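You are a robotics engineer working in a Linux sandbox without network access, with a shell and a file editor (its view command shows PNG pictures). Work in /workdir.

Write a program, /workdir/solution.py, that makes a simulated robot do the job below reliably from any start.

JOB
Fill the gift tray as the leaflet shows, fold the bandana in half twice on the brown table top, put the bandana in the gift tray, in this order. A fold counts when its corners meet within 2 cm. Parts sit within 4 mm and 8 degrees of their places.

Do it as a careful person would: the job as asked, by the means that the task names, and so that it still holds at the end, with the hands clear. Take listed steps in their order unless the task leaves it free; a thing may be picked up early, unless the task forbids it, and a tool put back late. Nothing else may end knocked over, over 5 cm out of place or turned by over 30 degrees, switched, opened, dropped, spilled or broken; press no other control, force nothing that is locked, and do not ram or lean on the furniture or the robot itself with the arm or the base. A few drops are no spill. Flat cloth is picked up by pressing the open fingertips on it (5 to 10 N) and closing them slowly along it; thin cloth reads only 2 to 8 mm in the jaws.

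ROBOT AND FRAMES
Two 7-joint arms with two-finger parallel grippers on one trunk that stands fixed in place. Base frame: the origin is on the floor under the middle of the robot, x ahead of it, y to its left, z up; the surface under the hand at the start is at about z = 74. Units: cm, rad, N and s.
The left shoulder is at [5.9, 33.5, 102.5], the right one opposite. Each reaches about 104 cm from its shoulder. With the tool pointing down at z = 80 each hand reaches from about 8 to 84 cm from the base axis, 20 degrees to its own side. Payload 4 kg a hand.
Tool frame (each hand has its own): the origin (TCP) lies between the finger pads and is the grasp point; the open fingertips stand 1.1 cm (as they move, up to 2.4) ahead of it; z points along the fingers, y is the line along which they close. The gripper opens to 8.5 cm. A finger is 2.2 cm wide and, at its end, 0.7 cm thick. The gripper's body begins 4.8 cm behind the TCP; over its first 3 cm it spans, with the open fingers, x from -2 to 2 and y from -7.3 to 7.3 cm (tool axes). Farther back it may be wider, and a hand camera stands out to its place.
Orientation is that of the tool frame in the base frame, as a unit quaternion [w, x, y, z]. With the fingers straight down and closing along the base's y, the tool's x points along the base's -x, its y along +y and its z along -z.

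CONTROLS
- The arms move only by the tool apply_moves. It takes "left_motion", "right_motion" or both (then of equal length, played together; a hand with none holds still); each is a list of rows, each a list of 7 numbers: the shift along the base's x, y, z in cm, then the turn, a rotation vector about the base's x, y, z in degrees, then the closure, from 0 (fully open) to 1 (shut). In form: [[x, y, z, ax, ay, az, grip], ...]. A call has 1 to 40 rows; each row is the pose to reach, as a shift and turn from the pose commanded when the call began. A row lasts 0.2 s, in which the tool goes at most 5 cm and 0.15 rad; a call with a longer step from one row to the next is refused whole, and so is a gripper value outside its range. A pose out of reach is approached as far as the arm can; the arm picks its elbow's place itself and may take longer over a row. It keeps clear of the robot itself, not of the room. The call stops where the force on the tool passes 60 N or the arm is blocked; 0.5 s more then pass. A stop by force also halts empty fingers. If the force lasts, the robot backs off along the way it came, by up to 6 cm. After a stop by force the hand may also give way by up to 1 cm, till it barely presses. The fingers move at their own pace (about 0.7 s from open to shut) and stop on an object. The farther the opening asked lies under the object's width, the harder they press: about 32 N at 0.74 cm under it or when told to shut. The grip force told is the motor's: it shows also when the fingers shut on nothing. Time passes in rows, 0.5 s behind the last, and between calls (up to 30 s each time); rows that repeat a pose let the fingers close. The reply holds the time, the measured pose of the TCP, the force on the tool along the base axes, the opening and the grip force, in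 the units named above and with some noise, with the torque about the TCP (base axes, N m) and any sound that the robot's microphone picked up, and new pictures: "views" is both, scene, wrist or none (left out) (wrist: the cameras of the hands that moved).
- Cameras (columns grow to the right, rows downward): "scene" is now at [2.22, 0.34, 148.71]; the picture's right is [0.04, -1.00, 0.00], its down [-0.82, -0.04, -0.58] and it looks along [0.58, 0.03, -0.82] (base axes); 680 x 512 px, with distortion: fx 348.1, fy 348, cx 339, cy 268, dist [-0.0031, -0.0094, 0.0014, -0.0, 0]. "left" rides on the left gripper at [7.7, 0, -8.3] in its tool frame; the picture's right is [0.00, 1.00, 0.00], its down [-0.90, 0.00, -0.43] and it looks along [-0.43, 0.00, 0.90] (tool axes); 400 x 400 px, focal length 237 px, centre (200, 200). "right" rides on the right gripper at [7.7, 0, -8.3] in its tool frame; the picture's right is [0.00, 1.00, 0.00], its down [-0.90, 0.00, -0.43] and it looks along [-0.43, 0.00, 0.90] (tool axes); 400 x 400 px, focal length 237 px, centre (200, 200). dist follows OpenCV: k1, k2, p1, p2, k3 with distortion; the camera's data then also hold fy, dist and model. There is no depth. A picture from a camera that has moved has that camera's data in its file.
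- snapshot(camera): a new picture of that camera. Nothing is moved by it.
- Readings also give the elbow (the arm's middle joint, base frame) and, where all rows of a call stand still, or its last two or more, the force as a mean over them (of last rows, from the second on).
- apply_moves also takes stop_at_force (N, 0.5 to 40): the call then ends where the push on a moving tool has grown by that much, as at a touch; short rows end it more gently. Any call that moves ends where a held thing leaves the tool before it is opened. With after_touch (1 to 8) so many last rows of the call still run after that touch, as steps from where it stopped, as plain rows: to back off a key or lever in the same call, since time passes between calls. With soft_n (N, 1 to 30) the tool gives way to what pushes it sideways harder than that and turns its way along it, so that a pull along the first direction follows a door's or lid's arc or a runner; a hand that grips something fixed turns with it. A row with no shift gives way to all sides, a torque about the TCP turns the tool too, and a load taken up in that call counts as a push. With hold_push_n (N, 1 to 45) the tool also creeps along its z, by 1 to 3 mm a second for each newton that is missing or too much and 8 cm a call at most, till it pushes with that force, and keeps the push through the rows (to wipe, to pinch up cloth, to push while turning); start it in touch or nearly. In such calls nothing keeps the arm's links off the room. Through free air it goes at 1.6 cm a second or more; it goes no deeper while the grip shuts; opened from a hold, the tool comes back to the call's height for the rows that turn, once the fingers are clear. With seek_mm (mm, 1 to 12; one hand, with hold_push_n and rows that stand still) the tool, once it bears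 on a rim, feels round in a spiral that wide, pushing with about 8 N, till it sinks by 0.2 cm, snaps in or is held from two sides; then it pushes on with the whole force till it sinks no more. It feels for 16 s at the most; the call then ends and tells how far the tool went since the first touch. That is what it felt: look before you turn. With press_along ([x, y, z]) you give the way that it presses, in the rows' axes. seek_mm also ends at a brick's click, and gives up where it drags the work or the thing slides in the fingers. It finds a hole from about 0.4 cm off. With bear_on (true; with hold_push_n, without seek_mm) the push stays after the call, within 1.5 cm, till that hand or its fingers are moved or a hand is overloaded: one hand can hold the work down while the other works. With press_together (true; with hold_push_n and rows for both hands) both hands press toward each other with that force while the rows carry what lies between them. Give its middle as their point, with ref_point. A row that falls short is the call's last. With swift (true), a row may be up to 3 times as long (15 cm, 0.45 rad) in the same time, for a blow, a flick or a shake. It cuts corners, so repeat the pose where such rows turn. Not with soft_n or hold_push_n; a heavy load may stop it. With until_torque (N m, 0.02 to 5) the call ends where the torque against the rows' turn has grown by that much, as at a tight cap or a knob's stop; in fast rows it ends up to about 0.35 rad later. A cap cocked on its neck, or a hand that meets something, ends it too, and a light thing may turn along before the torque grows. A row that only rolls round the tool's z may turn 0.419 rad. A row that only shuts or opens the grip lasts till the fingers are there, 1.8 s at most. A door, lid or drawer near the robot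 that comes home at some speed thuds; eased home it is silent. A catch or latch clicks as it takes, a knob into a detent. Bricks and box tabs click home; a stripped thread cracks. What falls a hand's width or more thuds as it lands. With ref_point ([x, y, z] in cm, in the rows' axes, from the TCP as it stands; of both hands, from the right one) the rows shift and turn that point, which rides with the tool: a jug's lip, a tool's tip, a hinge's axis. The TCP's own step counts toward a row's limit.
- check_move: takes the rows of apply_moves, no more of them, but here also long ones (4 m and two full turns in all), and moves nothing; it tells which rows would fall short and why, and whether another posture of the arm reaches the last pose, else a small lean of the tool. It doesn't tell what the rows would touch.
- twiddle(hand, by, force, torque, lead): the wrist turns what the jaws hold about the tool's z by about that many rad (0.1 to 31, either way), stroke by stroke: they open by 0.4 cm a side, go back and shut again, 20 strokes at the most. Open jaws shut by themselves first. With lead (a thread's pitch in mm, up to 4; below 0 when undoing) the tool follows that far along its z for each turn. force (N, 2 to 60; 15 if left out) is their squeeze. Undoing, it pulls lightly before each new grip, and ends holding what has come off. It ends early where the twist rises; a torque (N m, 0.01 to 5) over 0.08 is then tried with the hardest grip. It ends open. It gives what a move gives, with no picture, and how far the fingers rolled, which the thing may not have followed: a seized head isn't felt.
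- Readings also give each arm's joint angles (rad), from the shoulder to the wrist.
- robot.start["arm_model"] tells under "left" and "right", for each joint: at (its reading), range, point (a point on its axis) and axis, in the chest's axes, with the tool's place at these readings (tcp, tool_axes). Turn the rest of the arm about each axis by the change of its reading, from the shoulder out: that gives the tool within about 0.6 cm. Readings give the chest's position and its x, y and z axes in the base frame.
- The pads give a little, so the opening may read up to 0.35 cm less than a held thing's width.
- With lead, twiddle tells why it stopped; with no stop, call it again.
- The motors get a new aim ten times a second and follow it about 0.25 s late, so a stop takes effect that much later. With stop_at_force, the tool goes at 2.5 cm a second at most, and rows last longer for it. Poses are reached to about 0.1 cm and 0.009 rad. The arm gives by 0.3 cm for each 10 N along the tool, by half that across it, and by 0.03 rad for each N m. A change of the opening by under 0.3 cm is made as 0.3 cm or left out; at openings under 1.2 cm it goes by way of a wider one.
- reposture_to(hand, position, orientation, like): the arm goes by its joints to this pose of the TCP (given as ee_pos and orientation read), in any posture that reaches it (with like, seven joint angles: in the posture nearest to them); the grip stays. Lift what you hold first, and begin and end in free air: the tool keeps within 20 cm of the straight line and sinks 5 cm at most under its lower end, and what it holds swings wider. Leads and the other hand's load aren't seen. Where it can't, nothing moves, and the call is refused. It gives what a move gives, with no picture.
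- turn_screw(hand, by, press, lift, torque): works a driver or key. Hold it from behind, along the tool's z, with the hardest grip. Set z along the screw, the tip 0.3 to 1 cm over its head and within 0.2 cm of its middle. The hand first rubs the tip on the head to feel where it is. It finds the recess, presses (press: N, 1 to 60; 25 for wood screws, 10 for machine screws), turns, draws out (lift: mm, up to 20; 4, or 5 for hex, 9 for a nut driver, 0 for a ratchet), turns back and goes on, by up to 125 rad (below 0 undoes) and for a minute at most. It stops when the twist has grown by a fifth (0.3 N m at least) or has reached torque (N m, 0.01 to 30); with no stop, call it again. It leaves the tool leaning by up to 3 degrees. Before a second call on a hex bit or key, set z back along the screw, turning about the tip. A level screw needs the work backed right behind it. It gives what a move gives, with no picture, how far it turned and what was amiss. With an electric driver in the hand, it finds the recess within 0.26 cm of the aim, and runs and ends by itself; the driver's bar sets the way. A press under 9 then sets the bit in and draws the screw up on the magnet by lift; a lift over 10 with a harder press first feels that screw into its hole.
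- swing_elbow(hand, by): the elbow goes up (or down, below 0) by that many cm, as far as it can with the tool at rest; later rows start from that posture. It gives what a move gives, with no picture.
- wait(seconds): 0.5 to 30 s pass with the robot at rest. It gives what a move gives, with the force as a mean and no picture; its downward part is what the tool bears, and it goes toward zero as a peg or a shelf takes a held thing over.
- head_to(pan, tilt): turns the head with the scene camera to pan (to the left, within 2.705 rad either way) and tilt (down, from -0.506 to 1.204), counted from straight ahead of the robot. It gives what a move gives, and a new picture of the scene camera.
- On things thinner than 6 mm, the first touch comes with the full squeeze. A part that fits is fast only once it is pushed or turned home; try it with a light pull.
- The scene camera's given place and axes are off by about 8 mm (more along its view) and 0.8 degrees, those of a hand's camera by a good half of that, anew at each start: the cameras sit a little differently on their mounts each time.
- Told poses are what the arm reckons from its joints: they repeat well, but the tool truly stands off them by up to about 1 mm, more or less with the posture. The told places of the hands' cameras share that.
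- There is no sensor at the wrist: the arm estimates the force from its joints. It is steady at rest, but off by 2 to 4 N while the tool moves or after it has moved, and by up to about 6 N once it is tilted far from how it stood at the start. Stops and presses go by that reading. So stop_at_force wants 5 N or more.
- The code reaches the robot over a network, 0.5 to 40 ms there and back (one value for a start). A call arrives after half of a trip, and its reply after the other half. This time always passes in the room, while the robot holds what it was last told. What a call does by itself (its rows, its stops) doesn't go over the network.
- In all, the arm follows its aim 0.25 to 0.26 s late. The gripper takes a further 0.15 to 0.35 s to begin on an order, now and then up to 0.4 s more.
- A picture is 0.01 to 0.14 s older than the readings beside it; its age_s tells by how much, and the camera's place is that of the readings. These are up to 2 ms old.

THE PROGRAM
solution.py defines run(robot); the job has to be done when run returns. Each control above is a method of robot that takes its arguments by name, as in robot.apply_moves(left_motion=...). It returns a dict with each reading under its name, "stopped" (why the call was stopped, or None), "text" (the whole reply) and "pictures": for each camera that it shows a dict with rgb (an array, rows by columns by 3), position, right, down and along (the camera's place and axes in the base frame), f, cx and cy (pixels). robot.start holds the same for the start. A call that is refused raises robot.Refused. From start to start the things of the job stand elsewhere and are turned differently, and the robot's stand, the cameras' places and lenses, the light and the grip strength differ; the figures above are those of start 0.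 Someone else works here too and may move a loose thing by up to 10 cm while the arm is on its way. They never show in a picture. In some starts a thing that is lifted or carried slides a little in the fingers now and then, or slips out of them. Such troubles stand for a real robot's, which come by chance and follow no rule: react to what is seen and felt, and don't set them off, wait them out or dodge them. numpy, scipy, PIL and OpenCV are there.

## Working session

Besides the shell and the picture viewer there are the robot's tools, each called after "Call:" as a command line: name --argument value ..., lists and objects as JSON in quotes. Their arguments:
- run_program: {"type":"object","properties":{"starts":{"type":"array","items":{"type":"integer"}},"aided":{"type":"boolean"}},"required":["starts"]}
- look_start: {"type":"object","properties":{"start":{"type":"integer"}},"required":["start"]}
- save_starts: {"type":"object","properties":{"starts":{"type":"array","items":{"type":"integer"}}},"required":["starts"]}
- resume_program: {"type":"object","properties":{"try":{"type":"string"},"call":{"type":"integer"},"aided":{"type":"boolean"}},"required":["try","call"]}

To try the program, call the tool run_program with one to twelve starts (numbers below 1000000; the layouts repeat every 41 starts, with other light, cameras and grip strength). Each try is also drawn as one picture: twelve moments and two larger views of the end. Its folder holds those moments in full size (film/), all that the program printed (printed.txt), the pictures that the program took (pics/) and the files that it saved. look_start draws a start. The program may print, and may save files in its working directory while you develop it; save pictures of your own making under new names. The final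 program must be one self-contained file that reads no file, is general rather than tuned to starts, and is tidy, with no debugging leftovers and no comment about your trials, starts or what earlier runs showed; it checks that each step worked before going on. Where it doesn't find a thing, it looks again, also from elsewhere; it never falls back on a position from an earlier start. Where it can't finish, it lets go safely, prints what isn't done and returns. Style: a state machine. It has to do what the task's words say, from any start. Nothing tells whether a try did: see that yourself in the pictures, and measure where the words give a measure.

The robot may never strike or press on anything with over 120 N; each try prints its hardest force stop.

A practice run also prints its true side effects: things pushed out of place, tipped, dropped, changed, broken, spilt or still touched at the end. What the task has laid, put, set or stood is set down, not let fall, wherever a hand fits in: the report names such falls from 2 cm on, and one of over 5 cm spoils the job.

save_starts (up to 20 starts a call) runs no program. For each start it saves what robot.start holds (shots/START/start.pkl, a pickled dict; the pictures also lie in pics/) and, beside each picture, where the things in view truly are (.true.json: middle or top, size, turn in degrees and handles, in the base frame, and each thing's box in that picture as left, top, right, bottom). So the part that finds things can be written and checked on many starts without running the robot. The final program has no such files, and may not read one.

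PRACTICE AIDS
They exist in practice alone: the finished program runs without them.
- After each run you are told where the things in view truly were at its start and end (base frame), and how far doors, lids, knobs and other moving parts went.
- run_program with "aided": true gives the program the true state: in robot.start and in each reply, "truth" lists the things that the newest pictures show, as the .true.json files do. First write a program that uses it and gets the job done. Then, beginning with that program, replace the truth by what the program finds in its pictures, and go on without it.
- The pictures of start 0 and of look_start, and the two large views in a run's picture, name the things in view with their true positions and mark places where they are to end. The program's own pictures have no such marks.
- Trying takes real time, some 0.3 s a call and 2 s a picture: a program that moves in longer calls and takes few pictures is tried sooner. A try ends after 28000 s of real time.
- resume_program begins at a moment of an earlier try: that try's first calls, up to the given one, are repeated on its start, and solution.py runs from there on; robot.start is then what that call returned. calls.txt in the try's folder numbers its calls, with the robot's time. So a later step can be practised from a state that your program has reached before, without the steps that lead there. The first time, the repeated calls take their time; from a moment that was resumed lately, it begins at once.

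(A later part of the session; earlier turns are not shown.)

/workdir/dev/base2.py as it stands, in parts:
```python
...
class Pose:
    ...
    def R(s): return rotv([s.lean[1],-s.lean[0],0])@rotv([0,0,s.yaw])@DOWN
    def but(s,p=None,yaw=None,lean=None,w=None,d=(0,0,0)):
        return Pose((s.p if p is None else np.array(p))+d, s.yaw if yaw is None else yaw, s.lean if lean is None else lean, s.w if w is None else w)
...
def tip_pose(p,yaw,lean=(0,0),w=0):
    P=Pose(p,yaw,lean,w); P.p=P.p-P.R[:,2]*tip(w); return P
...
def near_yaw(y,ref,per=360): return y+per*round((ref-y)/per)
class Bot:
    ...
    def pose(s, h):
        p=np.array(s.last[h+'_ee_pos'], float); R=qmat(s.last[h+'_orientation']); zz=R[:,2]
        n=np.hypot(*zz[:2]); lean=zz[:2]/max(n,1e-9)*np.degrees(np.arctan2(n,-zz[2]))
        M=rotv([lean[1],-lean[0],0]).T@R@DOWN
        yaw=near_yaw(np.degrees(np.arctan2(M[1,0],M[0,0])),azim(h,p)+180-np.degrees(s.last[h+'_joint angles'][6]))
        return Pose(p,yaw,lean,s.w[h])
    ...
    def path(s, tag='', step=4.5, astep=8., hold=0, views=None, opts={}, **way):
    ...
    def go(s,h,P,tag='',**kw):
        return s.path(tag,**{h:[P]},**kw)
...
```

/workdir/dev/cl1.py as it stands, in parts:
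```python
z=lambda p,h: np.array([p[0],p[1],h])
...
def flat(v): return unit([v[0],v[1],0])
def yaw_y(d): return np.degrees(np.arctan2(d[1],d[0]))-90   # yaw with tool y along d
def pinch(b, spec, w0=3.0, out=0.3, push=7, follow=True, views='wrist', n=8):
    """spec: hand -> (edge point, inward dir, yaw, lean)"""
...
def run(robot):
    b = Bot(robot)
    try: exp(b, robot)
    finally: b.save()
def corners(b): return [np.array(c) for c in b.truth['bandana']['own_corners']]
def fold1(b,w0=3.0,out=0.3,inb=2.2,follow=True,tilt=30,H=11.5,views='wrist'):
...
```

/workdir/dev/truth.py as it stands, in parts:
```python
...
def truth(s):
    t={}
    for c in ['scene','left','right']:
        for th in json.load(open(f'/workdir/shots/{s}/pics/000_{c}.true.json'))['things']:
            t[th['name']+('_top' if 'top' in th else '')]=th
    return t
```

Call:
run_program --starts '[37,28,18]' --aided true

```text
start 37: the program crashed; ended at 2 s after 1 calls; force stops 0; side effects: none; picture: runs/007_start37/film.png
truly, at the start (base frame, cm): gift tray middle [53.6, -57.9, 75.5], turned -106.0 degrees; divider bar middle [74.1, -32.9, 75.8], turned 89.0 degrees; velvet insert middle [51.1, -29.4, 77.3], turned 89.0 degrees; yellow miniature middle [46.9, -11.0, 76.5], turned -26.0 degrees; green miniature middle [37.6, -13.6, 76.5], turned 32.0 degrees; blue miniature middle [51.4, -15.0, 76.5], turned -166.0 degrees; pink miniature middle [75.7, -17.1, 76.5], turned -95.0 degrees; hand cream pot middle [62.9, -22.0, 75.6], turned 36.0 degrees; gold scarf ring middle [43.2, -30.0, 74.7], turned -146.0 degrees; silver scarf ring middle [38.0, -37.1, 74.7], turned -43.0 degrees; bandana middle [54.8, 12.7, 74.2], its own corners [[38.6, 28.9, 74.2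], [38.2, -2.9, 74.1], [70.8, -4.2, 74.3], [71.6, 28.9, 74.1]], 93% lying open; brown table top top [70.5, -18.0, 74.0], turned -90.0 degrees; gift tray top [50.0, -56.9, 74.4], turned -106.0 degrees
truly, at the end (base frame, cm): gift tray middle [53.6, -57.9, 75.5], turned -106.0 degrees; divider bar middle [74.1, -32.9, 75.8], turned 89.0 degrees; velvet insert middle [51.1, -29.4, 77.3], turned 89.0 degrees; yellow miniature middle [46.9, -11.0, 76.5], turned -26.0 degrees; green miniature middle [37.6, -13.6, 76.5], turned 32.0 degrees; blue miniature middle [51.4, -15.0, 76.5], turned -166.0 degrees; pink miniature middle [75.7, -17.1, 76.5], turned -95.0 degrees; hand cream pot middle [62.9, -22.0, 75.6], turned 36.0 degrees; gold scarf ring middle [43.2, -30.0, 74.7], turned -146.0 degrees; silver scarf ring middle [38.0, -37.1, 74.7], turned -43.0 degrees; bandana middle [54.8, 12.7, 74.2], its own corners [[38.6, 28.9, 74.2], [38.2, -2.9, 74.1], [70.8, -4.2, 74.3], [71.6, 28.9, 74.1]], 93% lying open; brown table top top [70.5, -18.0, 74.0], turned -90.0 degrees; gift tray top [50.0, -56.9, 74.4], turned -106.0 degrees
over     l t2.3 (3s) p [ 45.33   4.09 101.06] err [-11.5  -10.43   6.75]  F [-1.4, 0.9, 0.1] w 7.24 gf 0.0 q7 1.5
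over     r t2.3 (3s) p [ 50.34 -34.63 102.15] err [ -9.22 -15.54   7.51]  F [-0.1, 0.5, -1.8] w 7.24 gf 0.1 q7 -3.1
time_s: 2.3
left_ee_pos: [45.33, 4.09, 101.06]
left_orientation: [0.0, -0.525, 0.851, 0.001]
left_force: [-1.4, 0.9, 0.1]
left_moment: [-0.03, -0.44, -0.09]
left_gripper_width: 7.24
left_grasp_force: 0.0
left_joint angles: [0.843, 0.463, 0.333, 1.389, -0.15, 1.318, 1.532]
left_elbow: [19.0, 19.18, 140.08]
right_ee_pos: [50.34, -34.63, 102.15]
right_orientation: [0.002, 0.484, 0.875, -0.001]
right_force: [-0.1, 0.5, -1.8]
right_moment: [-0.09, 0.01, 0.06]
right_gripper_width: 7.24
right_grasp_force: 0.1
right_joint angles: [0.682, 1.154, 2.091, 1.545, -1.112, 2.049, -3.063]
right_elbow: [37.0, -9.69, 118.99]
right hand out of reach, approached as far as the arm can: row 8 (row 8: joint 6, 7 at its end (1 is at the shoulder); short by 1.2 cm and 0.105 rad)
left joints allow a turn about the tool's z of: [1.745, -5.411]
right joints allow a turn about the tool's z of: [0.0, -6.283]
chest position: [-0.01, 0.0, 102.48]
chest axes: [[1.0, 0.0001, 0.0], [-0.0001, 1.0, -0.0001], [0.0, 0.0001, 1.0]]
head pan, tilt: [-0.136, 0.984]
Traceback (most recent call last):
  File "solution.py", line 97, in run
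    try: exp(b, robot)
         ~~~^^^^^^^^^^
  File "solution.py", line 120, in exp
    if x==54.8: fold1(b)
                ~~~~~^^^
  File "solution.py", line 107, in fold1
    pinch(b,dict(left=(pd,f,Y['left'],(0,0)),right=(pc,f,Y['right'],(0,0))),w0,out,follow=follow,views=views)
    ~~~~~^^^^^^^^^^^^^^^^^^^^^^^^^^^^^^^^^^^^^^^^^^^^^^^^^^^^^^^^^^^^^^^^^^^^^^^^^^^^^^^^^^^^^^^^^^^^^^^^^^^^
  File "solution.py", line 87, in pinch
    b.path('over',**{h:[tip_pose(z(c[h],84),*spec[h][2:],w0)] for h in spec})
    ~~~~~~^^^^^^^^^^^^^^^^^^^^^^^^^^^^^^^^^^^^^^^^^^^^^^^^^^^^^^^^^^^^^^^^^^^
  File "solution.py", line 56, in path
    if not opts and any(np.linalg.norm(s.pose(h).p-pts[h][j-1].p)>2 for h in way): print(rep['text']); raise RuntimeError('short')
                                                                                                       ^^^^^^^^^^^^^^^^^^^^^^^^^^^
RuntimeError: short

start 28: the program crashed; ended at 3 s after 1 calls; force stops 0; side effects: none; picture: runs/007_start28/film.png
truly, at the start (base frame, cm): gift tray middle [60.9, -59.2, 75.5], turned 15.0 degrees; divider bar middle [65.5, -20.8, 75.8], turned -94.0 degrees; velvet insert middle [57.9, -20.5, 77.3], turned -85.0 degrees; yellow miniature middle [71.6, -23.2, 76.5], turned -43.0 degrees; green miniature middle [72.9, -16.8, 76.5], turned -63.0 degrees; blue miniature middle [41.6, -27.0, 76.5], turned 179.0 degrees; pink miniature middle [71.8, -34.1, 76.5], turned 1.0 degrees; hand cream pot middle [56.0, -35.0, 75.6], turned -75.0 degrees; gold scarf ring middle [44.1, -21.5, 74.7], turned 140.0 degrees; silver scarf ring middle [50.2, -25.8, 74.7], turned 91.0 degrees; bandana middle [54.0, 12.0, 74.2], its own corners [[36.5, 26.8, 74.2], [38.8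, -4.9, 74.1], [71.3, -3.5, 74.3], [69.5, 29.5, 74.1]], 94% lying open; brown table top top [70.5, -18.0, 74.0], turned -90.0 degrees; gift tray top [61.9, -62.9, 74.4], turned 15.0 degrees
truly, at the end (base frame, cm): gift tray middle [60.9, -59.2, 75.5], turned 15.0 degrees; divider bar middle [65.5, -20.8, 75.8], turned -94.0 degrees; velvet insert middle [57.9, -20.5, 77.3], turned -85.0 degrees; yellow miniature middle [71.6, -23.2, 76.5], turned -43.0 degrees; green miniature middle [72.9, -16.8, 76.5], turned -63.0 degrees; blue miniature middle [41.6, -27.0, 76.5], turned 179.0 degrees; pink miniature middle [71.8, -34.1, 76.5], turned 1.0 degrees; hand cream pot middle [56.0, -35.0, 75.6], turned -75.0 degrees; gold scarf ring middle [44.1, -21.5, 74.7], turned 140.0 degrees; silver scarf ring middle [50.2, -25.8, 74.7], turned 91.0 degrees; bandana middle [54.0, 12.0, 74.2], its own corners [[36.5, 26.8, 74.2], [38.8, -4.9, 74.1], [71.3, -3.5, 74.3], [69.5, 29.5, 74.1]], 94% lying open; brown table top top [70.5, -18.0, 74.0], turned -90.0 degrees; gift tray top [61.9, -62.9, 74.4], turned 15.0 degrees; leaflet middle [89.4, -33.8, 87.3], turned -83.0 degrees
over     l t3.0 (4s) p [45.36  7.1  99.17] err [-10.29  -9.24   5.87]  F [0.2, -1.4, 0.1] w 7.13 gf 0.1 q7 1.5
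over     r t3.0 (4s) p [ 53.23 -45.54 101.61] err [ -7.61 -20.9    7.17]  F [1.9, 0.2, 1.7] w 7.13 gf 0.1 q7 -3.1
time_s: 3.0
left_ee_pos: [45.36, 7.1, 99.17]
left_orientation: [-0.001, -0.577, 0.817, 0.002]
left_force: [0.2, -1.4, 0.1]
left_moment: [0.31, 0.19, 0.13]
left_gripper_width: 7.13
left_grasp_force: 0.1
left_joint angles: [0.846, 0.445, 0.408, 1.492, -0.182, 1.248, 1.496]
left_elbow: [18.6, 19.7, 140.4]
right_ee_pos: [53.23, -45.54, 101.61]
right_orientation: [0.001, 0.525, 0.851, 0.0]
right_force: [1.9, 0.2, 1.7]
right_moment: [0.02, 0.1, 0.11]
right_gripper_width: 7.13
right_grasp_force: 0.1
right_joint angles: [0.393, 1.164, 2.021, 1.398, -1.203, 2.049, -3.056]
right_elbow: [42.53, -19.49, 118.6]
right hand out of reach, approached as far as the arm can: row 9 (row 9: joint 6, 7 at its end (1 is at the shoulder); short by 1.2 cm and 0.087 rad)
left joints allow a turn about the tool's z of: [1.745, -5.411]
right joints allow a turn about the tool's z of: [0.0, -6.283]
chest position: [-0.0, -0.01, 102.48]
chest axes: [[1.0, 0.0001, 0.0], [-0.0001, 1.0, 0.0], [0.0, 0.0, 1.0]]
head pan, tilt: [-0.099, 0.953]
Traceback (most recent call last):
  File "solution.py", line 97, in run
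    try: exp(b, robot)
         ~~~^^^^^^^^^^
  File "solution.py", line 121, in exp
    elif x==54.0: fold1(b,out=-0.7,w0=2.5)
                  ~~~~~^^^^^^^^^^^^^^^^^^^
  File "solution.py", line 107, in fold1
    pinch(b,dict(left=(pd,f,Y['left'],(0,0)),right=(pc,f,Y['right'],(0,0))),w0,out,follow=follow,views=views)
    ~~~~~^^^^^^^^^^^^^^^^^^^^^^^^^^^^^^^^^^^^^^^^^^^^^^^^^^^^^^^^^^^^^^^^^^^^^^^^^^^^^^^^^^^^^^^^^^^^^^^^^^^^
  File "solution.py", line 87, in pinch
    b.path('over',**{h:[tip_pose(z(c[h],84),*spec[h][2:],w0)] for h in spec})
    ~~~~~~^^^^^^^^^^^^^^^^^^^^^^^^^^^^^^^^^^^^^^^^^^^^^^^^^^^^^^^^^^^^^^^^^^^
  File "solution.py", line 56, in path
    if not opts and any(np.linalg.norm(s.pose(h).p-pts[h][j-1].p)>2 for h in way): print(rep['text']); raise RuntimeError('short')
                                                                                                       ^^^^^^^^^^^^^^^^^^^^^^^^^^^
RuntimeError: short

start 18: the program crashed; ended at 4 s after 1 calls; force stops 0; side effects: none; picture: runs/007_start18/film.png
truly, at the start (base frame, cm): gift tray middle [56.1, -55.6, 75.5], turned -116.0 degrees; divider bar middle [63.5, -25.3, 75.8], turned -89.0 degrees; velvet insert middle [56.6, -21.8, 77.3], turned -81.0 degrees; yellow miniature middle [52.8, -8.9, 76.5], turned -4.0 degrees; green miniature middle [67.6, -27.8, 76.5], turned 66.0 degrees; blue miniature middle [47.2, -24.1, 76.5], turned 167.0 degrees; pink miniature middle [53.9, -34.9, 76.5], turned 163.0 degrees; hand cream pot middle [45.5, -11.4, 75.6], turned -158.0 degrees; gold scarf ring middle [36.1, -33.3, 74.7], turned -47.0 degrees; silver scarf ring middle [69.0, -33.0, 74.7], turned -145.0 degrees; bandana middle [53.9, 11.7, 74.2], its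 own corners [[37.3, 27.3, 74.2], [37.7, -4.4, 74.1], [70.3, -4.8, 74.3], [70.3, 28.2, 74.1]], 94% lying open; brown table top top [70.5, -18.0, 74.0], turned -90.0 degrees; gift tray top [52.6, -54.0, 74.4], turned -116.0 degrees
truly, at the end (base frame, cm): gift tray middle [56.1, -55.6, 75.5], turned -116.0 degrees; divider bar middle [63.5, -25.3, 75.8], turned -89.0 degrees; velvet insert middle [56.6, -21.8, 77.3], turned -81.0 degrees; yellow miniature middle [52.8, -8.9, 76.5], turned -4.0 degrees; green miniature middle [67.6, -27.8, 76.5], turned 66.0 degrees; blue miniature middle [47.2, -24.1, 76.5], turned 167.0 degrees; pink miniature middle [53.9, -34.9, 76.5], turned 163.0 degrees; hand cream pot middle [45.5, -11.4, 75.6], turned -158.0 degrees; gold scarf ring middle [36.1, -33.3, 74.7], turned -47.0 degrees; silver scarf ring middle [69.0, -33.0, 74.7], turned -145.0 degrees; bandana middle [53.9, 11.7, 74.2], its own corners [[37.3, 27.3, 74.2], [37.7, -4.4, 74.1], [70.3, -4.8, 74.3], [70.3, 28.2, 74.1]], 94% lying open; brown table top top [70.5, -18.0, 74.0], turned -90.0 degrees; gift tray top [52.6, -54.0, 74.4], turned -116.0 degrees; leaflet middle [86.0, -30.9, 87.3], turned -89.0 degrees
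over     l t3.6 (5s) p [ 58.78   7.6  101.18] err [-4.48 -7.65  6.16]  F [0.3, -0.3, -0.4] w 6.72 gf 0.0 q7 1.4
over     r t3.6 (5s) p [ 45.87 -36.95  97.67] err [-10.44 -15.1    4.91]  F [-0.8, -0.2, 0.9] w 6.72 gf 0.1 q7 -3.1
time_s: 3.6
left_ee_pos: [58.78, 7.6, 101.18]
left_orientation: [0.0, -0.64, 0.768, -0.001]
left_force: [0.3, -0.3, -0.4]
left_moment: [-0.05, 0.15, 0.03]
left_gripper_width: 6.72
left_grasp_force: 0.0
left_joint angles: [0.508, 0.702, 0.14, 0.949, -0.091, 1.494, 1.36]
left_elbow: [30.1, 20.19, 134.6]
right_ee_pos: [45.87, -36.95, 97.67]
right_orientation: [0.0, 0.585, 0.811, 0.001]
right_force: [-0.8, -0.2, 0.9]
right_moment: [0.17, -0.02, -0.16]
right_gripper_width: 6.72
right_grasp_force: 0.1
right_joint angles: [0.654, 1.262, 2.162, 1.777, -1.1, 2.049, -3.06]
right_elbow: [38.82, -9.7, 114.7]
right hand out of reach, approached as far as the arm can: row 10 (row 10: joint 6, 7 at its end (1 is at the shoulder); short by 1.7 cm and 0.14 rad)
left joints allow a turn about the tool's z of: [1.92, -4.887]
right joints allow a turn about the tool's z of: [0.0, -6.283]
chest position: [0.01, 0.0, 102.46]
chest axes: [[1.0, 0.0, 0.0], [0.0, 1.0, 0.0], [0.0, 0.0, 1.0]]
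head pan, tilt: [-0.131, 0.969]
Traceback (most recent call last):
  File "solution.py", line 97, in run
    try: exp(b, robot)
         ~~~^^^^^^^^^^
  File "solution.py", line 122, in exp
    else: fold1(b,w0=2.4,out=0.4,follow=False)
          ~~~~~^^^^^^^^^^^^^^^^^^^^^^^^^^^^^^^
  File "solution.py", line 107, in fold1
    pinch(b,dict(left=(pd,f,Y['left'],(0,0)),right=(pc,f,Y['right'],(0,0))),w0,out,follow=follow,views=views)
    ~~~~~^^^^^^^^^^^^^^^^^^^^^^^^^^^^^^^^^^^^^^^^^^^^^^^^^^^^^^^^^^^^^^^^^^^^^^^^^^^^^^^^^^^^^^^^^^^^^^^^^^^^
  File "solution.py", line 87, in pinch
    b.path('over',**{h:[tip_pose(z(c[h],84),*spec[h][2:],w0)] for h in spec})
    ~~~~~~^^^^^^^^^^^^^^^^^^^^^^^^^^^^^^^^^^^^^^^^^^^^^^^^^^^^^^^^^^^^^^^^^^^
  File "solution.py", line 56, in path
    if not opts and any(np.linalg.norm(s.pose(h).p-pts[h][j-1].p)>2 for h in way): print(rep['text']); raise RuntimeError('short')
                                                                                                       ^^^^^^^^^^^^^^^^^^^^^^^^^^^
RuntimeError: short
```

```bash
cd /workdir; for d in $(ls -d runs/* | tail -3); do echo $d; cat $d/printed.txt | cut -c1-200; done
```

```text
runs/007_start18
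over     l t3.6 (5s) p [ 58.78   7.6  101.18] err [-4.48 -7.65  6.16]  F [0.3, -0.3, -0.4] w 6.72 gf 0.0 q7 1.4
over     r t3.6 (5s) p [ 45.87 -36.95  97.67] err [-10.44 -15.1    4.91]  F [-0.8, -0.2, 0.9] w 6.72 gf 0.1 q7 -3.1
time_s: 3.6
left_ee_pos: [58.78, 7.6, 101.18]
left_orientation: [0.0, -0.64, 0.768, -0.001]
left_force: [0.3, -0.3, -0.4]
left_moment: [-0.05, 0.15, 0.03]
left_gripper_width: 6.72
left_grasp_force: 0.0
left_joint angles: [0.508, 0.702, 0.14, 0.949, -0.091, 1.494, 1.36]
left_elbow: [30.1, 20.19, 134.6]
right_ee_pos: [45.87, -36.95, 97.67]
right_orientation: [0.0, 0.585, 0.811, 0.001]
right_force: [-0.8, -0.2, 0.9]
right_moment: [0.17, -0.02, -0.16]
right_gripper_width: 6.72
right_grasp_force: 0.1
right_joint angles: [0.654, 1.262, 2.162, 1.777, -1.1, 2.049, -3.06]
right_elbow: [38.82, -9.7, 114.7]
right hand out of reach, approached as far as the arm can: row 10 (row 10: joint 6, 7 at its end (1 is at the shoulder); short by 1.7 cm and 0.14 rad)
left joints allow a turn about the tool's z of: [1.92, -4.887]
right joints allow a turn about the tool's z of: [0.0, -6.283]
chest position: [0.01, 0.0, 102.46]
chest axes: [[1.0, 0.0, 0.0], [0.0, 1.0, 0.0], [0.0, 0.0, 1.0]]
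head pan, tilt: [-0.131, 0.969]
Traceback (most recent call last):
  File "solution.py", line 97, in run
    try: exp(b, robot)
         ~~~^^^^^^^^^^
  File "solution.py", line 122, in exp
    else: fold1(b,w0=2.4,out=0.4,follow=False)
          ~~~~~^^^^^^^^^^^^^^^^^^^^^^^^^^^^^^^
  File "solution.py", line 107, in fold1
    pinch(b,dict(left=(pd,f,Y['left'],(0,0)),right=(pc,f,Y['right'],(0,0))),w0,out,follow=follow,views=views)
    ~~~~~^^^^^^^^^^^^^^^^^^^^^^^^^^^^^^^^^^^^^^^^^^^^^^^^^^^^^^^^^^^^^^^^^^^^^^^^^^^^^^^^^^^^^^^^^^^^^^^^^^^^
  File "solution.py", line 87, in pinch
    b.path('over',**{h:[tip_pose(z(c[h],84),*spec[h][2:],w0)] for h in spec})
    ~~~~~~^^^^^^^^^^^^^^^^^^^^^^^^^^^^^^^^^^^^^^^^^^^^^^^^^^^^^^^^^^^^^^^^^^^
  File "solution.py", line 56, in path
    if not opts and any(np.linalg.norm(s.pose(h).p-pts[h][j-1].p)>2 for h in way): print(rep['text']); raise RuntimeError('short')
                                                                                                       ^^^^^^^^^^^^^^^^^^^^^^^^^^^
RuntimeError: short
runs/007_start28
over     l t3.0 (4s) p [45.36  7.1  99.17] err [-10.29  -9.24   5.87]  F [0.2, -1.4, 0.1] w 7.13 gf 0.1 q7 1.5
over     r t3.0 (4s) p [ 53.23 -45.54 101.61] err [ -7.61 -20.9    7.17]  F [1.9, 0.2, 1.7] w 7.13 gf 0.1 q7 -3.1
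time_s: 3.0
left_ee_pos: [45.36, 7.1, 99.17]
left_orientation: [-0.001, -0.577, 0.817, 0.002]
left_force: [0.2, -1.4, 0.1]
left_moment: [0.31, 0.19, 0.13]
left_gripper_width: 7.13
left_grasp_force: 0.1
left_joint angles: [0.846, 0.445, 0.408, 1.492, -0.182, 1.248, 1.496]
left_elbow: [18.6, 19.7, 140.4]
right_ee_pos: [53.23, -45.54, 101.61]
right_orientation: [0.001, 0.525, 0.851, 0.0]
right_force: [1.9, 0.2, 1.7]
right_moment: [0.02, 0.1, 0.11]
right_gripper_width: 7.13
right_grasp_force: 0.1
right_joint angles: [0.393, 1.164, 2.021, 1.398, -1.203, 2.049, -3.056]
right_elbow: [42.53, -19.49, 118.6]
right hand out of reach, approached as far as the arm can: row 9 (row 9: joint 6, 7 at its end (1 is at the shoulder); short by 1.2 cm and 0.087 rad)
left joints allow a turn about the tool's z of: [1.745, -5.411]
right joints allow a turn about the tool's z of: [0.0, -6.283]
chest position: [-0.0, -0.01, 102.48]
chest axes: [[1.0, 0.0001, 0.0], [-0.0001, 1.0, 0.0], [0.0, 0.0, 1.0]]
head pan, tilt: [-0.099, 0.953]
Traceback (most recent call last):
  File "solution.py", line 97, in run
    try: exp(b, robot)
         ~~~^^^^^^^^^^
  File "solution.py", line 121, in exp
    elif x==54.0: fold1(b,out=-0.7,w0=2.5)
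                  ~~~~~^^^^^^^^^^^^^^^^^^^
  File "solution.py", line 107, in fold1
    pinch(b,dict(left=(pd,f,Y['left'],(0,0)),right=(pc,f,Y['right'],(0,0))),w0,out,follow=follow,views=views)
    ~~~~~^^^^^^^^^^^^^^^^^^^^^^^^^^^^^^^^^^^^^^^^^^^^^^^^^^^^^^^^^^^^^^^^^^^^^^^^^^^^^^^^^^^^^^^^^^^^^^^^^^^^
  File "solution.py", line 87, in pinch
    b.path('over',**{h:[tip_pose(z(c[h],84),*spec[h][2:],w0)] for h in spec})
    ~~~~~~^^^^^^^^^^^^^^^^^^^^^^^^^^^^^^^^^^^^^^^^^^^^^^^^^^^^^^^^^^^^^^^^^^^
  File "solution.py", line 56, in path
    if not opts and any(np.linalg.norm(s.pose(h).p-pts[h][j-1].p)>2 for h in way): print(rep['text']); raise RuntimeError('short')
                                                                                                       ^^^^^^^^^^^^^^^^^^^^^^^^^^^
RuntimeError: short
runs/007_start37
over     l t2.3 (3s) p [ 45.33   4.09 101.06] err [-11.5  -10.43   6.75]  F [-1.4, 0.9, 0.1] w 7.24 gf 0.0 q7 1.5
over     r t2.3 (3s) p [ 50.34 -34.63 102.15] err [ -9.22 -15.54   7.51]  F [-0.1, 0.5, -1.8] w 7.24 gf 0.1 q7 -3.1
time_s: 2.3
left_ee_pos: [45.33, 4.09, 101.06]
left_orientation: [0.0, -0.525, 0.851, 0.001]
left_force: [-1.4, 0.9, 0.1]
left_moment: [-0.03, -0.44, -0.09]
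left_gripper_width: 7.24
left_grasp_force: 0.0
left_joint angles: [0.843, 0.463, 0.333, 1.389, -0.15, 1.318, 1.532]
left_elbow: [19.0, 19.18, 140.08]
right_ee_pos: [50.34, -34.63, 102.15]
right_orientation: [0.002, 0.484, 0.875, -0.001]
right_force: [-0.1, 0.5, -1.8]
right_moment: [-0.09, 0.01, 0.06]
right_gripper_width: 7.24
right_grasp_force: 0.1
right_joint angles: [0.682, 1.154, 2.091, 1.545, -1.112, 2.049, -3.063]
right_elbow: [37.0, -9.69, 118.99]
right hand out of reach, approached as far as the arm can: row 8 (row 8: joint 6, 7 at its end (1 is at the shoulder); short by 1.2 cm and 0.105 rad)
left joints allow a turn about the tool's z of: [1.745, -5.411]
right joints allow a turn about the tool's z of: [0.0, -6.283]
chest position: [-0.01, 0.0, 102.48]
chest axes: [[1.0, 0.0001, 0.0], [-0.0001, 1.0, -0.0001], [0.0, 0.0001, 1.0]]
head pan, tilt: [-0.136, 0.984]
Traceback (most recent call last):
  File "solution.py", line 97, in run
    try: exp(b, robot)
         ~~~^^^^^^^^^^
  File "solution.py", line 120, in exp
    if x==54.8: fold1(b)
                ~~~~~^^^
  File "solution.py", line 107, in fold1
    pinch(b,dict(left=(pd,f,Y['left'],(0,0)),right=(pc,f,Y['right'],(0,0))),w0,out,follow=follow,views=views)
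    ~~~~~^^^^^^^^^^^^^^^^^^^^^^^^^^^^^^^^^^^^^^^^^^^^^^^^^^^^^^^^^^^^^^^^^^^^^^^^^^^^^^^^^^^^^^^^^^^^^^^^^^^^
  File "solution.py", line 87, in pinch
    b.path('over',**{h:[tip_pose(z(c[h],84),*spec[h][2:],w0)] for h in spec})
    ~~~~~~^^^^^^^^^^^^^^^^^^^^^^^^^^^^^^^^^^^^^^^^^^^^^^^^^^^^^^^^^^^^^^^^^^^
  File "solution.py", line 56, in path
    if not opts and any(np.linalg.norm(s.pose(h).p-pts[h][j-1].p)>2 for h in way): print(rep['text']); raise RuntimeError('short')
                                                                                                       ^^^^^^^^^^^^^^^^^^^^^^^^^^^
RuntimeError: short
```

```bash
cd /workdir; sed -i "s/azim(h,p)+180-np.degrees(s.last\[h+'_joint angles'\]\[6\]))/azim(h,p)+180+(1 if h=='right' else -1)*np.degrees(s.last[h+'_joint angles'][6]))/; s/print(rep\['text'\]); raise/print([l for l in rep['text'].split('\\\\n') if 'hand' in l or 'angles' in l]); raise/" dev/base2.py
sed -i "s/    try: exp(b, robot)/    try: exp(b, robot)\n    except RuntimeError as e: print('ERR',e)/; s/    finally: b.save()/    finally:\n        b.save(); print('.'*2500)/" dev/cl1.py
tail -5 solution.py > tmp/e.py; cat dev/base2.py dev/cl1.py tmp/e.py > solution.py; grep -n "raise" solution.py; sed -i "s/print('.'\*2500)/pass/" dev/cl1.py solution.py
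```

```text
56:            if not opts and any(np.linalg.norm(s.pose(h).p-pts[h][j-1].p)>2 for h in way): print([l for l in rep['text'].split('\n') if 'hand' in l or 'angles' in l]); raise RuntimeError('short')
```

Call:
run_program --starts '[37,28,18]' --aided true

```text
start 37: the program ran to its end; ended at 19 s after 6 calls; force stops 0; side effects: bandana is still touched; picture: runs/008_start37/film.png
truly, at the start (base frame, cm): gift tray middle [53.6, -57.9, 75.5], turned -106.0 degrees; divider bar middle [74.1, -32.9, 75.8], turned 89.0 degrees; velvet insert middle [51.1, -29.4, 77.3], turned 89.0 degrees; yellow miniature middle [46.9, -11.0, 76.5], turned -26.0 degrees; green miniature middle [37.6, -13.6, 76.5], turned 32.0 degrees; blue miniature middle [51.4, -15.0, 76.5], turned -166.0 degrees; pink miniature middle [75.7, -17.1, 76.5], turned -95.0 degrees; hand cream pot middle [62.9, -22.0, 75.6], turned 36.0 degrees; gold scarf ring middle [43.2, -30.0, 74.7], turned -146.0 degrees; silver scarf ring middle [38.0, -37.1, 74.7], turned -43.0 degrees; bandana middle [54.8, 12.7, 74.2], its own corners [[38.6, 28.9, 74.2], [38.2, -2.9, 74.1], [70.8, -4.2, 74.3], [71.6, 28.9, 74.1]], 93% lying open; brown table top top [70.5, -18.0, 74.0], turned -90.0 degrees; gift tray top [50.0, -56.9, 74.4], turned -106.0 degrees
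truly, at the end (base frame, cm): yellow miniature middle [46.9, -11.0, 76.5], turned -26.0 degrees; green miniature middle [37.6, -13.6, 76.5], turned 32.0 degrees; blue miniature middle [51.4, -15.0, 76.5], turned -166.0 degrees; pink miniature middle [75.7, -17.1, 76.5], turned -95.0 degrees; bandana middle [46.3, 13.0, 75.5], its own corners [[38.8, 29.2, 74.2], [38.2, -2.9, 74.1], [42.5, -3.6, 80.1], [43.1, 29.4, 80.7]], 45% lying open
over     l t4.6 (6s) p [56.87 14.56 94.28] err [ 0.04  0.04 -0.03]  F [-0.1, 0.2, 1.4] w 5.24 gf 0.0 q7 0.4
over     r t4.6 (6s) p [ 59.6  -19.11  94.64] err [ 0.04 -0.02 -0.  ]  F [-0.3, -1.0, 0.4] w 5.32 gf 0.1 q7 -2.2
over     l t8.0 (4s) p [70.25 26.71 86.37] err [-0.1  -0.01 -0.01]  F [-0.7, 0.6, 0.3] w 3.13 gf 0.0 q7 -1.2
over     r t8.0 (4s) p [69.65 -1.99 86.33] err [-0.   -0.01 -0.05]  F [0.2, -0.5, -0.7] w 3.05 gf 0.0 q7 -1.9
near     l t9.3 (3s) p [70.36 26.66 76.95] err [ 0.01 -0.06  0.07]  F [-0.8, 0.5, 2.4] w 3.13 gf 0.0 q7 -1.2
near     r t9.3 (3s) p [69.57 -1.93 76.96] err [-0.08  0.05  0.08]  F [-0.7, -1.1, -1.3] w 3.05 gf 0.1 q7 -1.9
press    l t12.4 (16s) p [69.07 26.75 76.57] err   F [1.9, -1.0, 7.0] w 0.24 gf 24.6 q7 -1.1
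press    r t12.4 (16s) p [68.35 -1.94 76.56] err   F [1.7, -1.8, 6.7] w 0.24 gf 27.2 q7 -1.9
    cloth [[38.8, 29.2, 74.2], [38.2, -2.9, 74.1], [68.4, -4.0, 74.1], [69.4, 28.9, 74.1]] open 0.91 top 75.7 {}
mid      l t16.9 (20s) p [49.95 27.04 87.55] err [-0.18 -0.09 -0.38]  F [0.1, -0.3, 1.0] w 0.24 gf 24.6 q7 -0.7
mid      r t16.9 (20s) p [49.37 -1.56 87.33] err [-0.27  0.02 -0.6 ]  F [0.6, 0.5, -0.4] w 0.24 gf 26.2 q7 -2.1
    cloth [[38.8, 29.2, 74.2], [38.2, -2.9, 74.1], [50.2, -3.7, 85.0], [50.8, 29.1, 85.4]] open 0.5 top 86.5 {}
end      l t19.4 (15s) p [42.01 27.37 82.64] err [1.95 0.05 5.53]  F [-0.3, -0.8, 0.7] w 0.24 gf 24.2 q7 0.3
end      r t19.4 (15s) p [41.4  -1.48 82.28] err [ 1.7  -0.1   5.17]  F [-1.2, 0.9, 0.6] w 0.24 gf 26.3 q7 -2.3
    cloth [[38.8, 29.2, 74.2], [38.2, -2.9, 74.1], [42.5, -3.6, 80.1], [43.1, 29.4, 80.7]] open 0.45 top 81.7 {}
['left_joint angles: [0.888, 0.506, 0.887, 2.527, -2.059, 0.368, 0.307]', 'left hand out of reach, approached as far as the arm can: row 8 (row 8: joint 4 at its end (1 is at the shoulder); short by 0.5 cm and 0.0 rad)', 'right_joint angles: [1.456, 0.672, 0.71, 2.061, -0.236, 0.267, -2.297]']
ERR short

start 28: the program ran to its end; ended at 21 s after 6 calls; force stops 0; side effects: none; picture: runs/008_start28/film.png
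truly, at the start (base frame, cm): gift tray middle [60.9, -59.2, 75.5], turned 15.0 degrees; divider bar middle [65.5, -20.8, 75.8], turned -94.0 degrees; velvet insert middle [57.9, -20.5, 77.3], turned -85.0 degrees; yellow miniature middle [71.6, -23.2, 76.5], turned -43.0 degrees; green miniature middle [72.9, -16.8, 76.5], turned -63.0 degrees; blue miniature middle [41.6, -27.0, 76.5], turned 179.0 degrees; pink miniature middle [71.8, -34.1, 76.5], turned 1.0 degrees; hand cream pot middle [56.0, -35.0, 75.6], turned -75.0 degrees; gold scarf ring middle [44.1, -21.5, 74.7], turned 140.0 degrees; silver scarf ring middle [50.2, -25.8, 74.7], turned 91.0 degrees; bandana middle [54.0, 12.0, 74.2], its own corners [[36.5, 26.8, 74.2], [38.8, -4.9, 74.1], [71.3, -3.5, 74.3], [69.5, 29.5, 74.1]], 94% lying open; brown table top top [70.5, -18.0, 74.0], turned -90.0 degrees; gift tray top [61.9, -62.9, 74.4], turned 15.0 degrees
truly, at the end (base frame, cm): divider bar middle [65.5, -20.8, 75.8], turned -94.0 degrees; velvet insert middle [57.9, -20.5, 77.3], turned -85.0 degrees; green miniature middle [72.9, -16.8, 76.5], turned -63.0 degrees; bandana middle [54.0, 12.3, 74.2], its own corners [[36.7, 27.4, 74.2], [38.7, -4.9, 74.1], [71.3, -3.3, 74.3], [69.4, 29.4, 74.1]], 94% lying open; brown table top top [70.5, -18.0, 74.0], turned -90.0 degrees
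over     l t5.4 (6s) p [55.65 16.37 93.27] err [ 0.    0.03 -0.03]  F [0.3, -1.8, -1.8] w 4.84 gf 0.1 q7 0.3
over     r t5.4 (6s) p [ 60.87 -24.64  94.46] err [ 0.03 -0.    0.02]  F [0.0, -0.4, 1.0] w 4.84 gf 0.1 q7 -2.2
over     l t9.0 (5s) p [67.69 27.11 86.49] err [ 0.02 -0.07  0.07]  F [0.1, -1.0, 0.3] w 2.65 gf 0.0 q7 -1.2
over     r t9.0 (5s) p [69.17 -1.39 86.35] err [-0.06  0.04 -0.07]  F [0.9, -0.1, 1.4] w 2.65 gf 0.1 q7 -1.9
near     l t10.3 (3s) p [67.6  27.27 76.86] err [-0.07  0.09 -0.06]  F [0.0, -0.3, -0.4] w 2.65 gf 0.2 q7 -1.2
near     r t10.3 (3s) p [69.25 -1.45 76.98] err [ 0.02 -0.02  0.06]  F [1.2, -0.5, 0.8] w 2.65 gf 0.1 q7 -1.9
press    l t13.4 (15s) p [66.55 27.17 76.53] err   F [2.3, 0.1, 6.3] w 0.0 gf 10.7 q7 -1.1
press    r t13.4 (15s) p [68.26 -1.56 76.56] err   F [3.2, -0.3, 6.9] w 0.0 gf 11.4 q7 -1.9
    cloth [[36.7, 27.4, 74.2], [38.7, -4.9, 74.1], [70.7, -3.1, 74.1], [69.0, 28.5, 74.1]] open 0.91 top 75.6 {}
mid      l t18.0 (10s) p [48.14 25.94 87.46] err [-0.16 -0.05 -0.47]  F [0.2, -0.9, -0.6] w 0.0 gf 11.3 q7 -0.8
mid      r t18.0 (10s) p [49.94 -2.62 87.46] err [-0.3   0.02 -0.47]  F [1.9, -0.7, 0.4] w 0.0 gf 10.9 q7 -2.2
    cloth [[36.7, 27.4, 74.2], [38.7, -4.9, 74.1], [71.3, -3.3, 74.3], [69.4, 29.4, 74.1]] open 0.94 top 75.6 {}
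end      l t20.9 (5s) p [40.77 25.59 83.04] err [2.18 0.23 5.93]  F [2.6, -0.8, -0.9] w 0.0 gf 11.1 q7 0.3
end      r t20.9 (5s) p [42.31 -3.1  82.34] err [1.64 0.11 5.23]  F [2.2, -0.5, 1.6] w 0.0 gf 11.3 q7 -2.5
    cloth [[36.7, 27.4, 74.2], [38.7, -4.9, 74.1], [71.3, -3.3, 74.3], [69.4, 29.4, 74.1]] open 0.94 top 75.6 {}
['left_joint angles: [0.955, 0.456, 0.787, 2.532, -2.26, 0.223, 0.311]', 'left hand out of reach, approached as far as the arm can: row 7 (row 7: joint 4 at its end (1 is at the shoulder); short by 1.0 cm and 0.017 rad)', 'right_joint angles: [1.283, 0.604, 0.534, 2.11, 0.154, 0.18, -2.532]']
ERR short

start 18: the program ran to its end; ended at 35 s after 6 calls; force stops 0; side effects: none; picture: runs/008_start18/film.png
truly, at the start (base frame, cm): gift tray middle [56.1, -55.6, 75.5], turned -116.0 degrees; divider bar middle [63.5, -25.3, 75.8], turned -89.0 degrees; velvet insert middle [56.6, -21.8, 77.3], turned -81.0 degrees; yellow miniature middle [52.8, -8.9, 76.5], turned -4.0 degrees; green miniature middle [67.6, -27.8, 76.5], turned 66.0 degrees; blue miniature middle [47.2, -24.1, 76.5], turned 167.0 degrees; pink miniature middle [53.9, -34.9, 76.5], turned 163.0 degrees; hand cream pot middle [45.5, -11.4, 75.6], turned -158.0 degrees; gold scarf ring middle [36.1, -33.3, 74.7], turned -47.0 degrees; silver scarf ring middle [69.0, -33.0, 74.7], turned -145.0 degrees; bandana middle [53.9, 11.7, 74.2], its own corners [[37.3, 27.3, 74.2], [37.7, -4.4, 74.1], [70.3, -4.8, 74.3], [70.3, 28.2, 74.1]], 94% lying open; brown table top top [70.5, -18.0, 74.0], turned -90.0 degrees; gift tray top [52.6, -54.0, 74.4], turned -116.0 degrees
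truly, at the end (base frame, cm): divider bar middle [63.5, -25.3, 75.8], turned -89.0 degrees; velvet insert middle [56.6, -21.8, 77.3], turned -81.0 degrees; yellow miniature middle [52.8, -8.9, 76.5], turned -4.0 degrees; hand cream pot middle [45.5, -11.4, 75.6], turned -158.0 degrees; bandana middle [54.4, 11.8, 74.1], its own corners [[38.0, 28.1, 74.2], [37.9, -4.5, 74.1], [70.9, -5.0, 74.3], [70.8, 28.2, 74.1]], 96% lying open; brown table top top [70.5, -18.0, 74.0], turned -90.0 degrees
over     l t4.6 (5s) p [63.24 15.23 94.95] err [-0.02 -0.02 -0.07]  F [-0.3, 0.2, 0.3] w 4.92 gf 0.0 q7 0.2
over     r t4.6 (5s) p [ 56.3  -21.86  92.67] err [-0.01 -0.01 -0.09]  F [1.2, -0.9, 0.0] w 4.92 gf 0.1 q7 -2.3
over     l t8.6 (5s) p [69.53 25.95 86.46] err [ 0.03 -0.04  0.04]  F [0.5, 0.4, 1.4] w 2.31 gf 0.0 q7 -1.3
over     r t8.6 (5s) p [69.48 -2.57 86.6 ] err [-0.02  0.04  0.18]  F [-0.7, 0.0, -1.0] w 2.28 gf 0.1 q7 -2.0
near     l t9.9 (3s) p [69.52 25.93 76.94] err [ 0.02 -0.06  0.02]  F [0.3, -0.2, -0.1] w 2.31 gf 0.0 q7 -1.3
near     r t9.9 (3s) p [69.5  -2.66 76.89] err [-0.   -0.05 -0.03]  F [-2.5, 0.8, 0.5] w 2.28 gf 0.1 q7 -2.0
press    l t27.4 (67s) p [69.57 25.98 76.54] err   F [-0.8, -1.1, 6.9] w 0.15 gf 0.1 q7 -1.3
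press    r t27.4 (67s) p [69.53 -2.59 76.58] err   F [-1.0, 2.2, 7.3] w 0.0 gf 25.6 q7 -2.0
    cloth [[38.0, 28.1, 74.2], [37.9, -4.5, 74.1], [70.7, -4.8, 74.1], [70.9, 28.0, 74.1]] open 0.96 top 75.4 {}
mid      l t32.2 (11s) p [48.88 25.85 87.41] err [-0.14  0.02 -0.52]  F [0.9, 0.4, -0.1] w 0.0 gf 25.8 q7 -1.1
mid      r t32.2 (11s) p [49.15 -2.88 87.5 ] err [-0.09 -0.12 -0.43]  F [-0.2, 1.4, -0.6] w 0.0 gf 25.4 q7 -2.3
    cloth [[38.0, 28.1, 74.2], [37.9, -4.5, 74.1], [70.9, -5.0, 74.3], [70.8, 28.2, 74.1]] open 0.96 top 75.4 {}
end      l t34.9 (4s) p [40.46 25.84 82.77] err [2.36 0.08 5.66]  F [1.8, 1.3, 0.7] w 0.0 gf 26.0 q7 -0.8
end      r t34.9 (4s) p [40.34 -2.75 82.31] err [1.88 0.09 5.2 ]  F [1.8, 2.2, 0.4] w 0.0 gf 25.5 q7 -2.7
    cloth [[38.0, 28.1, 74.2], [37.9, -4.5, 74.1], [70.9, -5.0, 74.3], [70.8, 28.2, 74.1]] open 0.96 top 75.4 {}
['left_joint angles: [-0.042, 0.431, -0.466, 2.527, -1.047, -0.389, -0.843]', 'left hand out of reach, approached as far as the arm can: row 10 (row 10: joint 4 at its end (1 is at the shoulder); short by 0.7 cm and 0.017 rad)', 'right_joint angles: [1.351, 0.602, 0.543, 2.122, 0.264, 0.215, -2.744]']
ERR short
```

```bash
cd /workdir; ls -l --time-style=full-iso runs/008*/printed.txt
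```

```text
-rw-r--r-- 1 agent agent 1929 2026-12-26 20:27:15.340350618 +0000 runs/008_start18/printed.txt
-rw-r--r-- 1 agent agent 1923 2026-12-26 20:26:23.268352957 +0000 runs/008_start28/printed.txt
-rw-r--r-- 1 agent agent 1934 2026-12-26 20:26:47.044351889 +0000 runs/008_start37/printed.txt
```

```bash
cd /workdir; cat >> dev/cl1.py <<'E'
def fold2(b,h='right',w0=4.0,out=0.4,tilt=20,H=11.5,frac=0.45,views='both'):
    cs=corners(b); cs.sort(key=lambda c:c[1])
    S=(cs[0]+cs[1])/2; T=(cs[2]+cs[3])/2
    f=flat(T-S); e=np.array([f[1],-f[0],0])
    Y=near_yaw(yaw_y(f),0 if h=='right' else 360,180)
    if h=='right': Y=near_yaw(yaw_y(f),180,180)
    b.go('left',Pose([45,50,98],270,(0,0),8.5),'away')
    p=S+e*16.5*frac
    pinch(b,{h:(p,f,Y,(0,0))},w0,out,views='wrist')
    p0=b.pose(h).p; q=T+e*16.5*frac-f*(w0-out)
    def arc(t):
        return tip_pose(z(p0+(q-p0)*(1-np.cos(np.pi*t))/2, 74.2+H*np.sin(np.pi*t)+1.2*t),Y,-f*tilt*t,0)
    b.path('mid',step=2,views=views,**{h:[arc(t) for t in np.linspace(0.05,0.6,12)]})
    b.path('end',step=2,views=views,**{h:[arc(t) for t in np.linspace(0.65,1,8)]})
    b.go(h,b.pose(h).but(w=4),'open',hold=1)
    b.path('up',**{h:[b.pose(h).but(d=-b.pose(h).R[:,2]*5),Pose(z(q-f*7+e*0,92),Y,(0,0),8.5)]},views='both')
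E
cat dev/base2.py dev/cl1.py > solution.py; cat >> solution.py <<'E'
def exp(b, robot):
    x=b.truth['bandana']['centre'][0]
    if x==54.8: fold1(b,tilt=12,views=None)
    elif x==54.0: fold1(b,w0=4,out=0.4,tilt=0,views=None)
    fold2(b)
E
```

```text
(no output)
```

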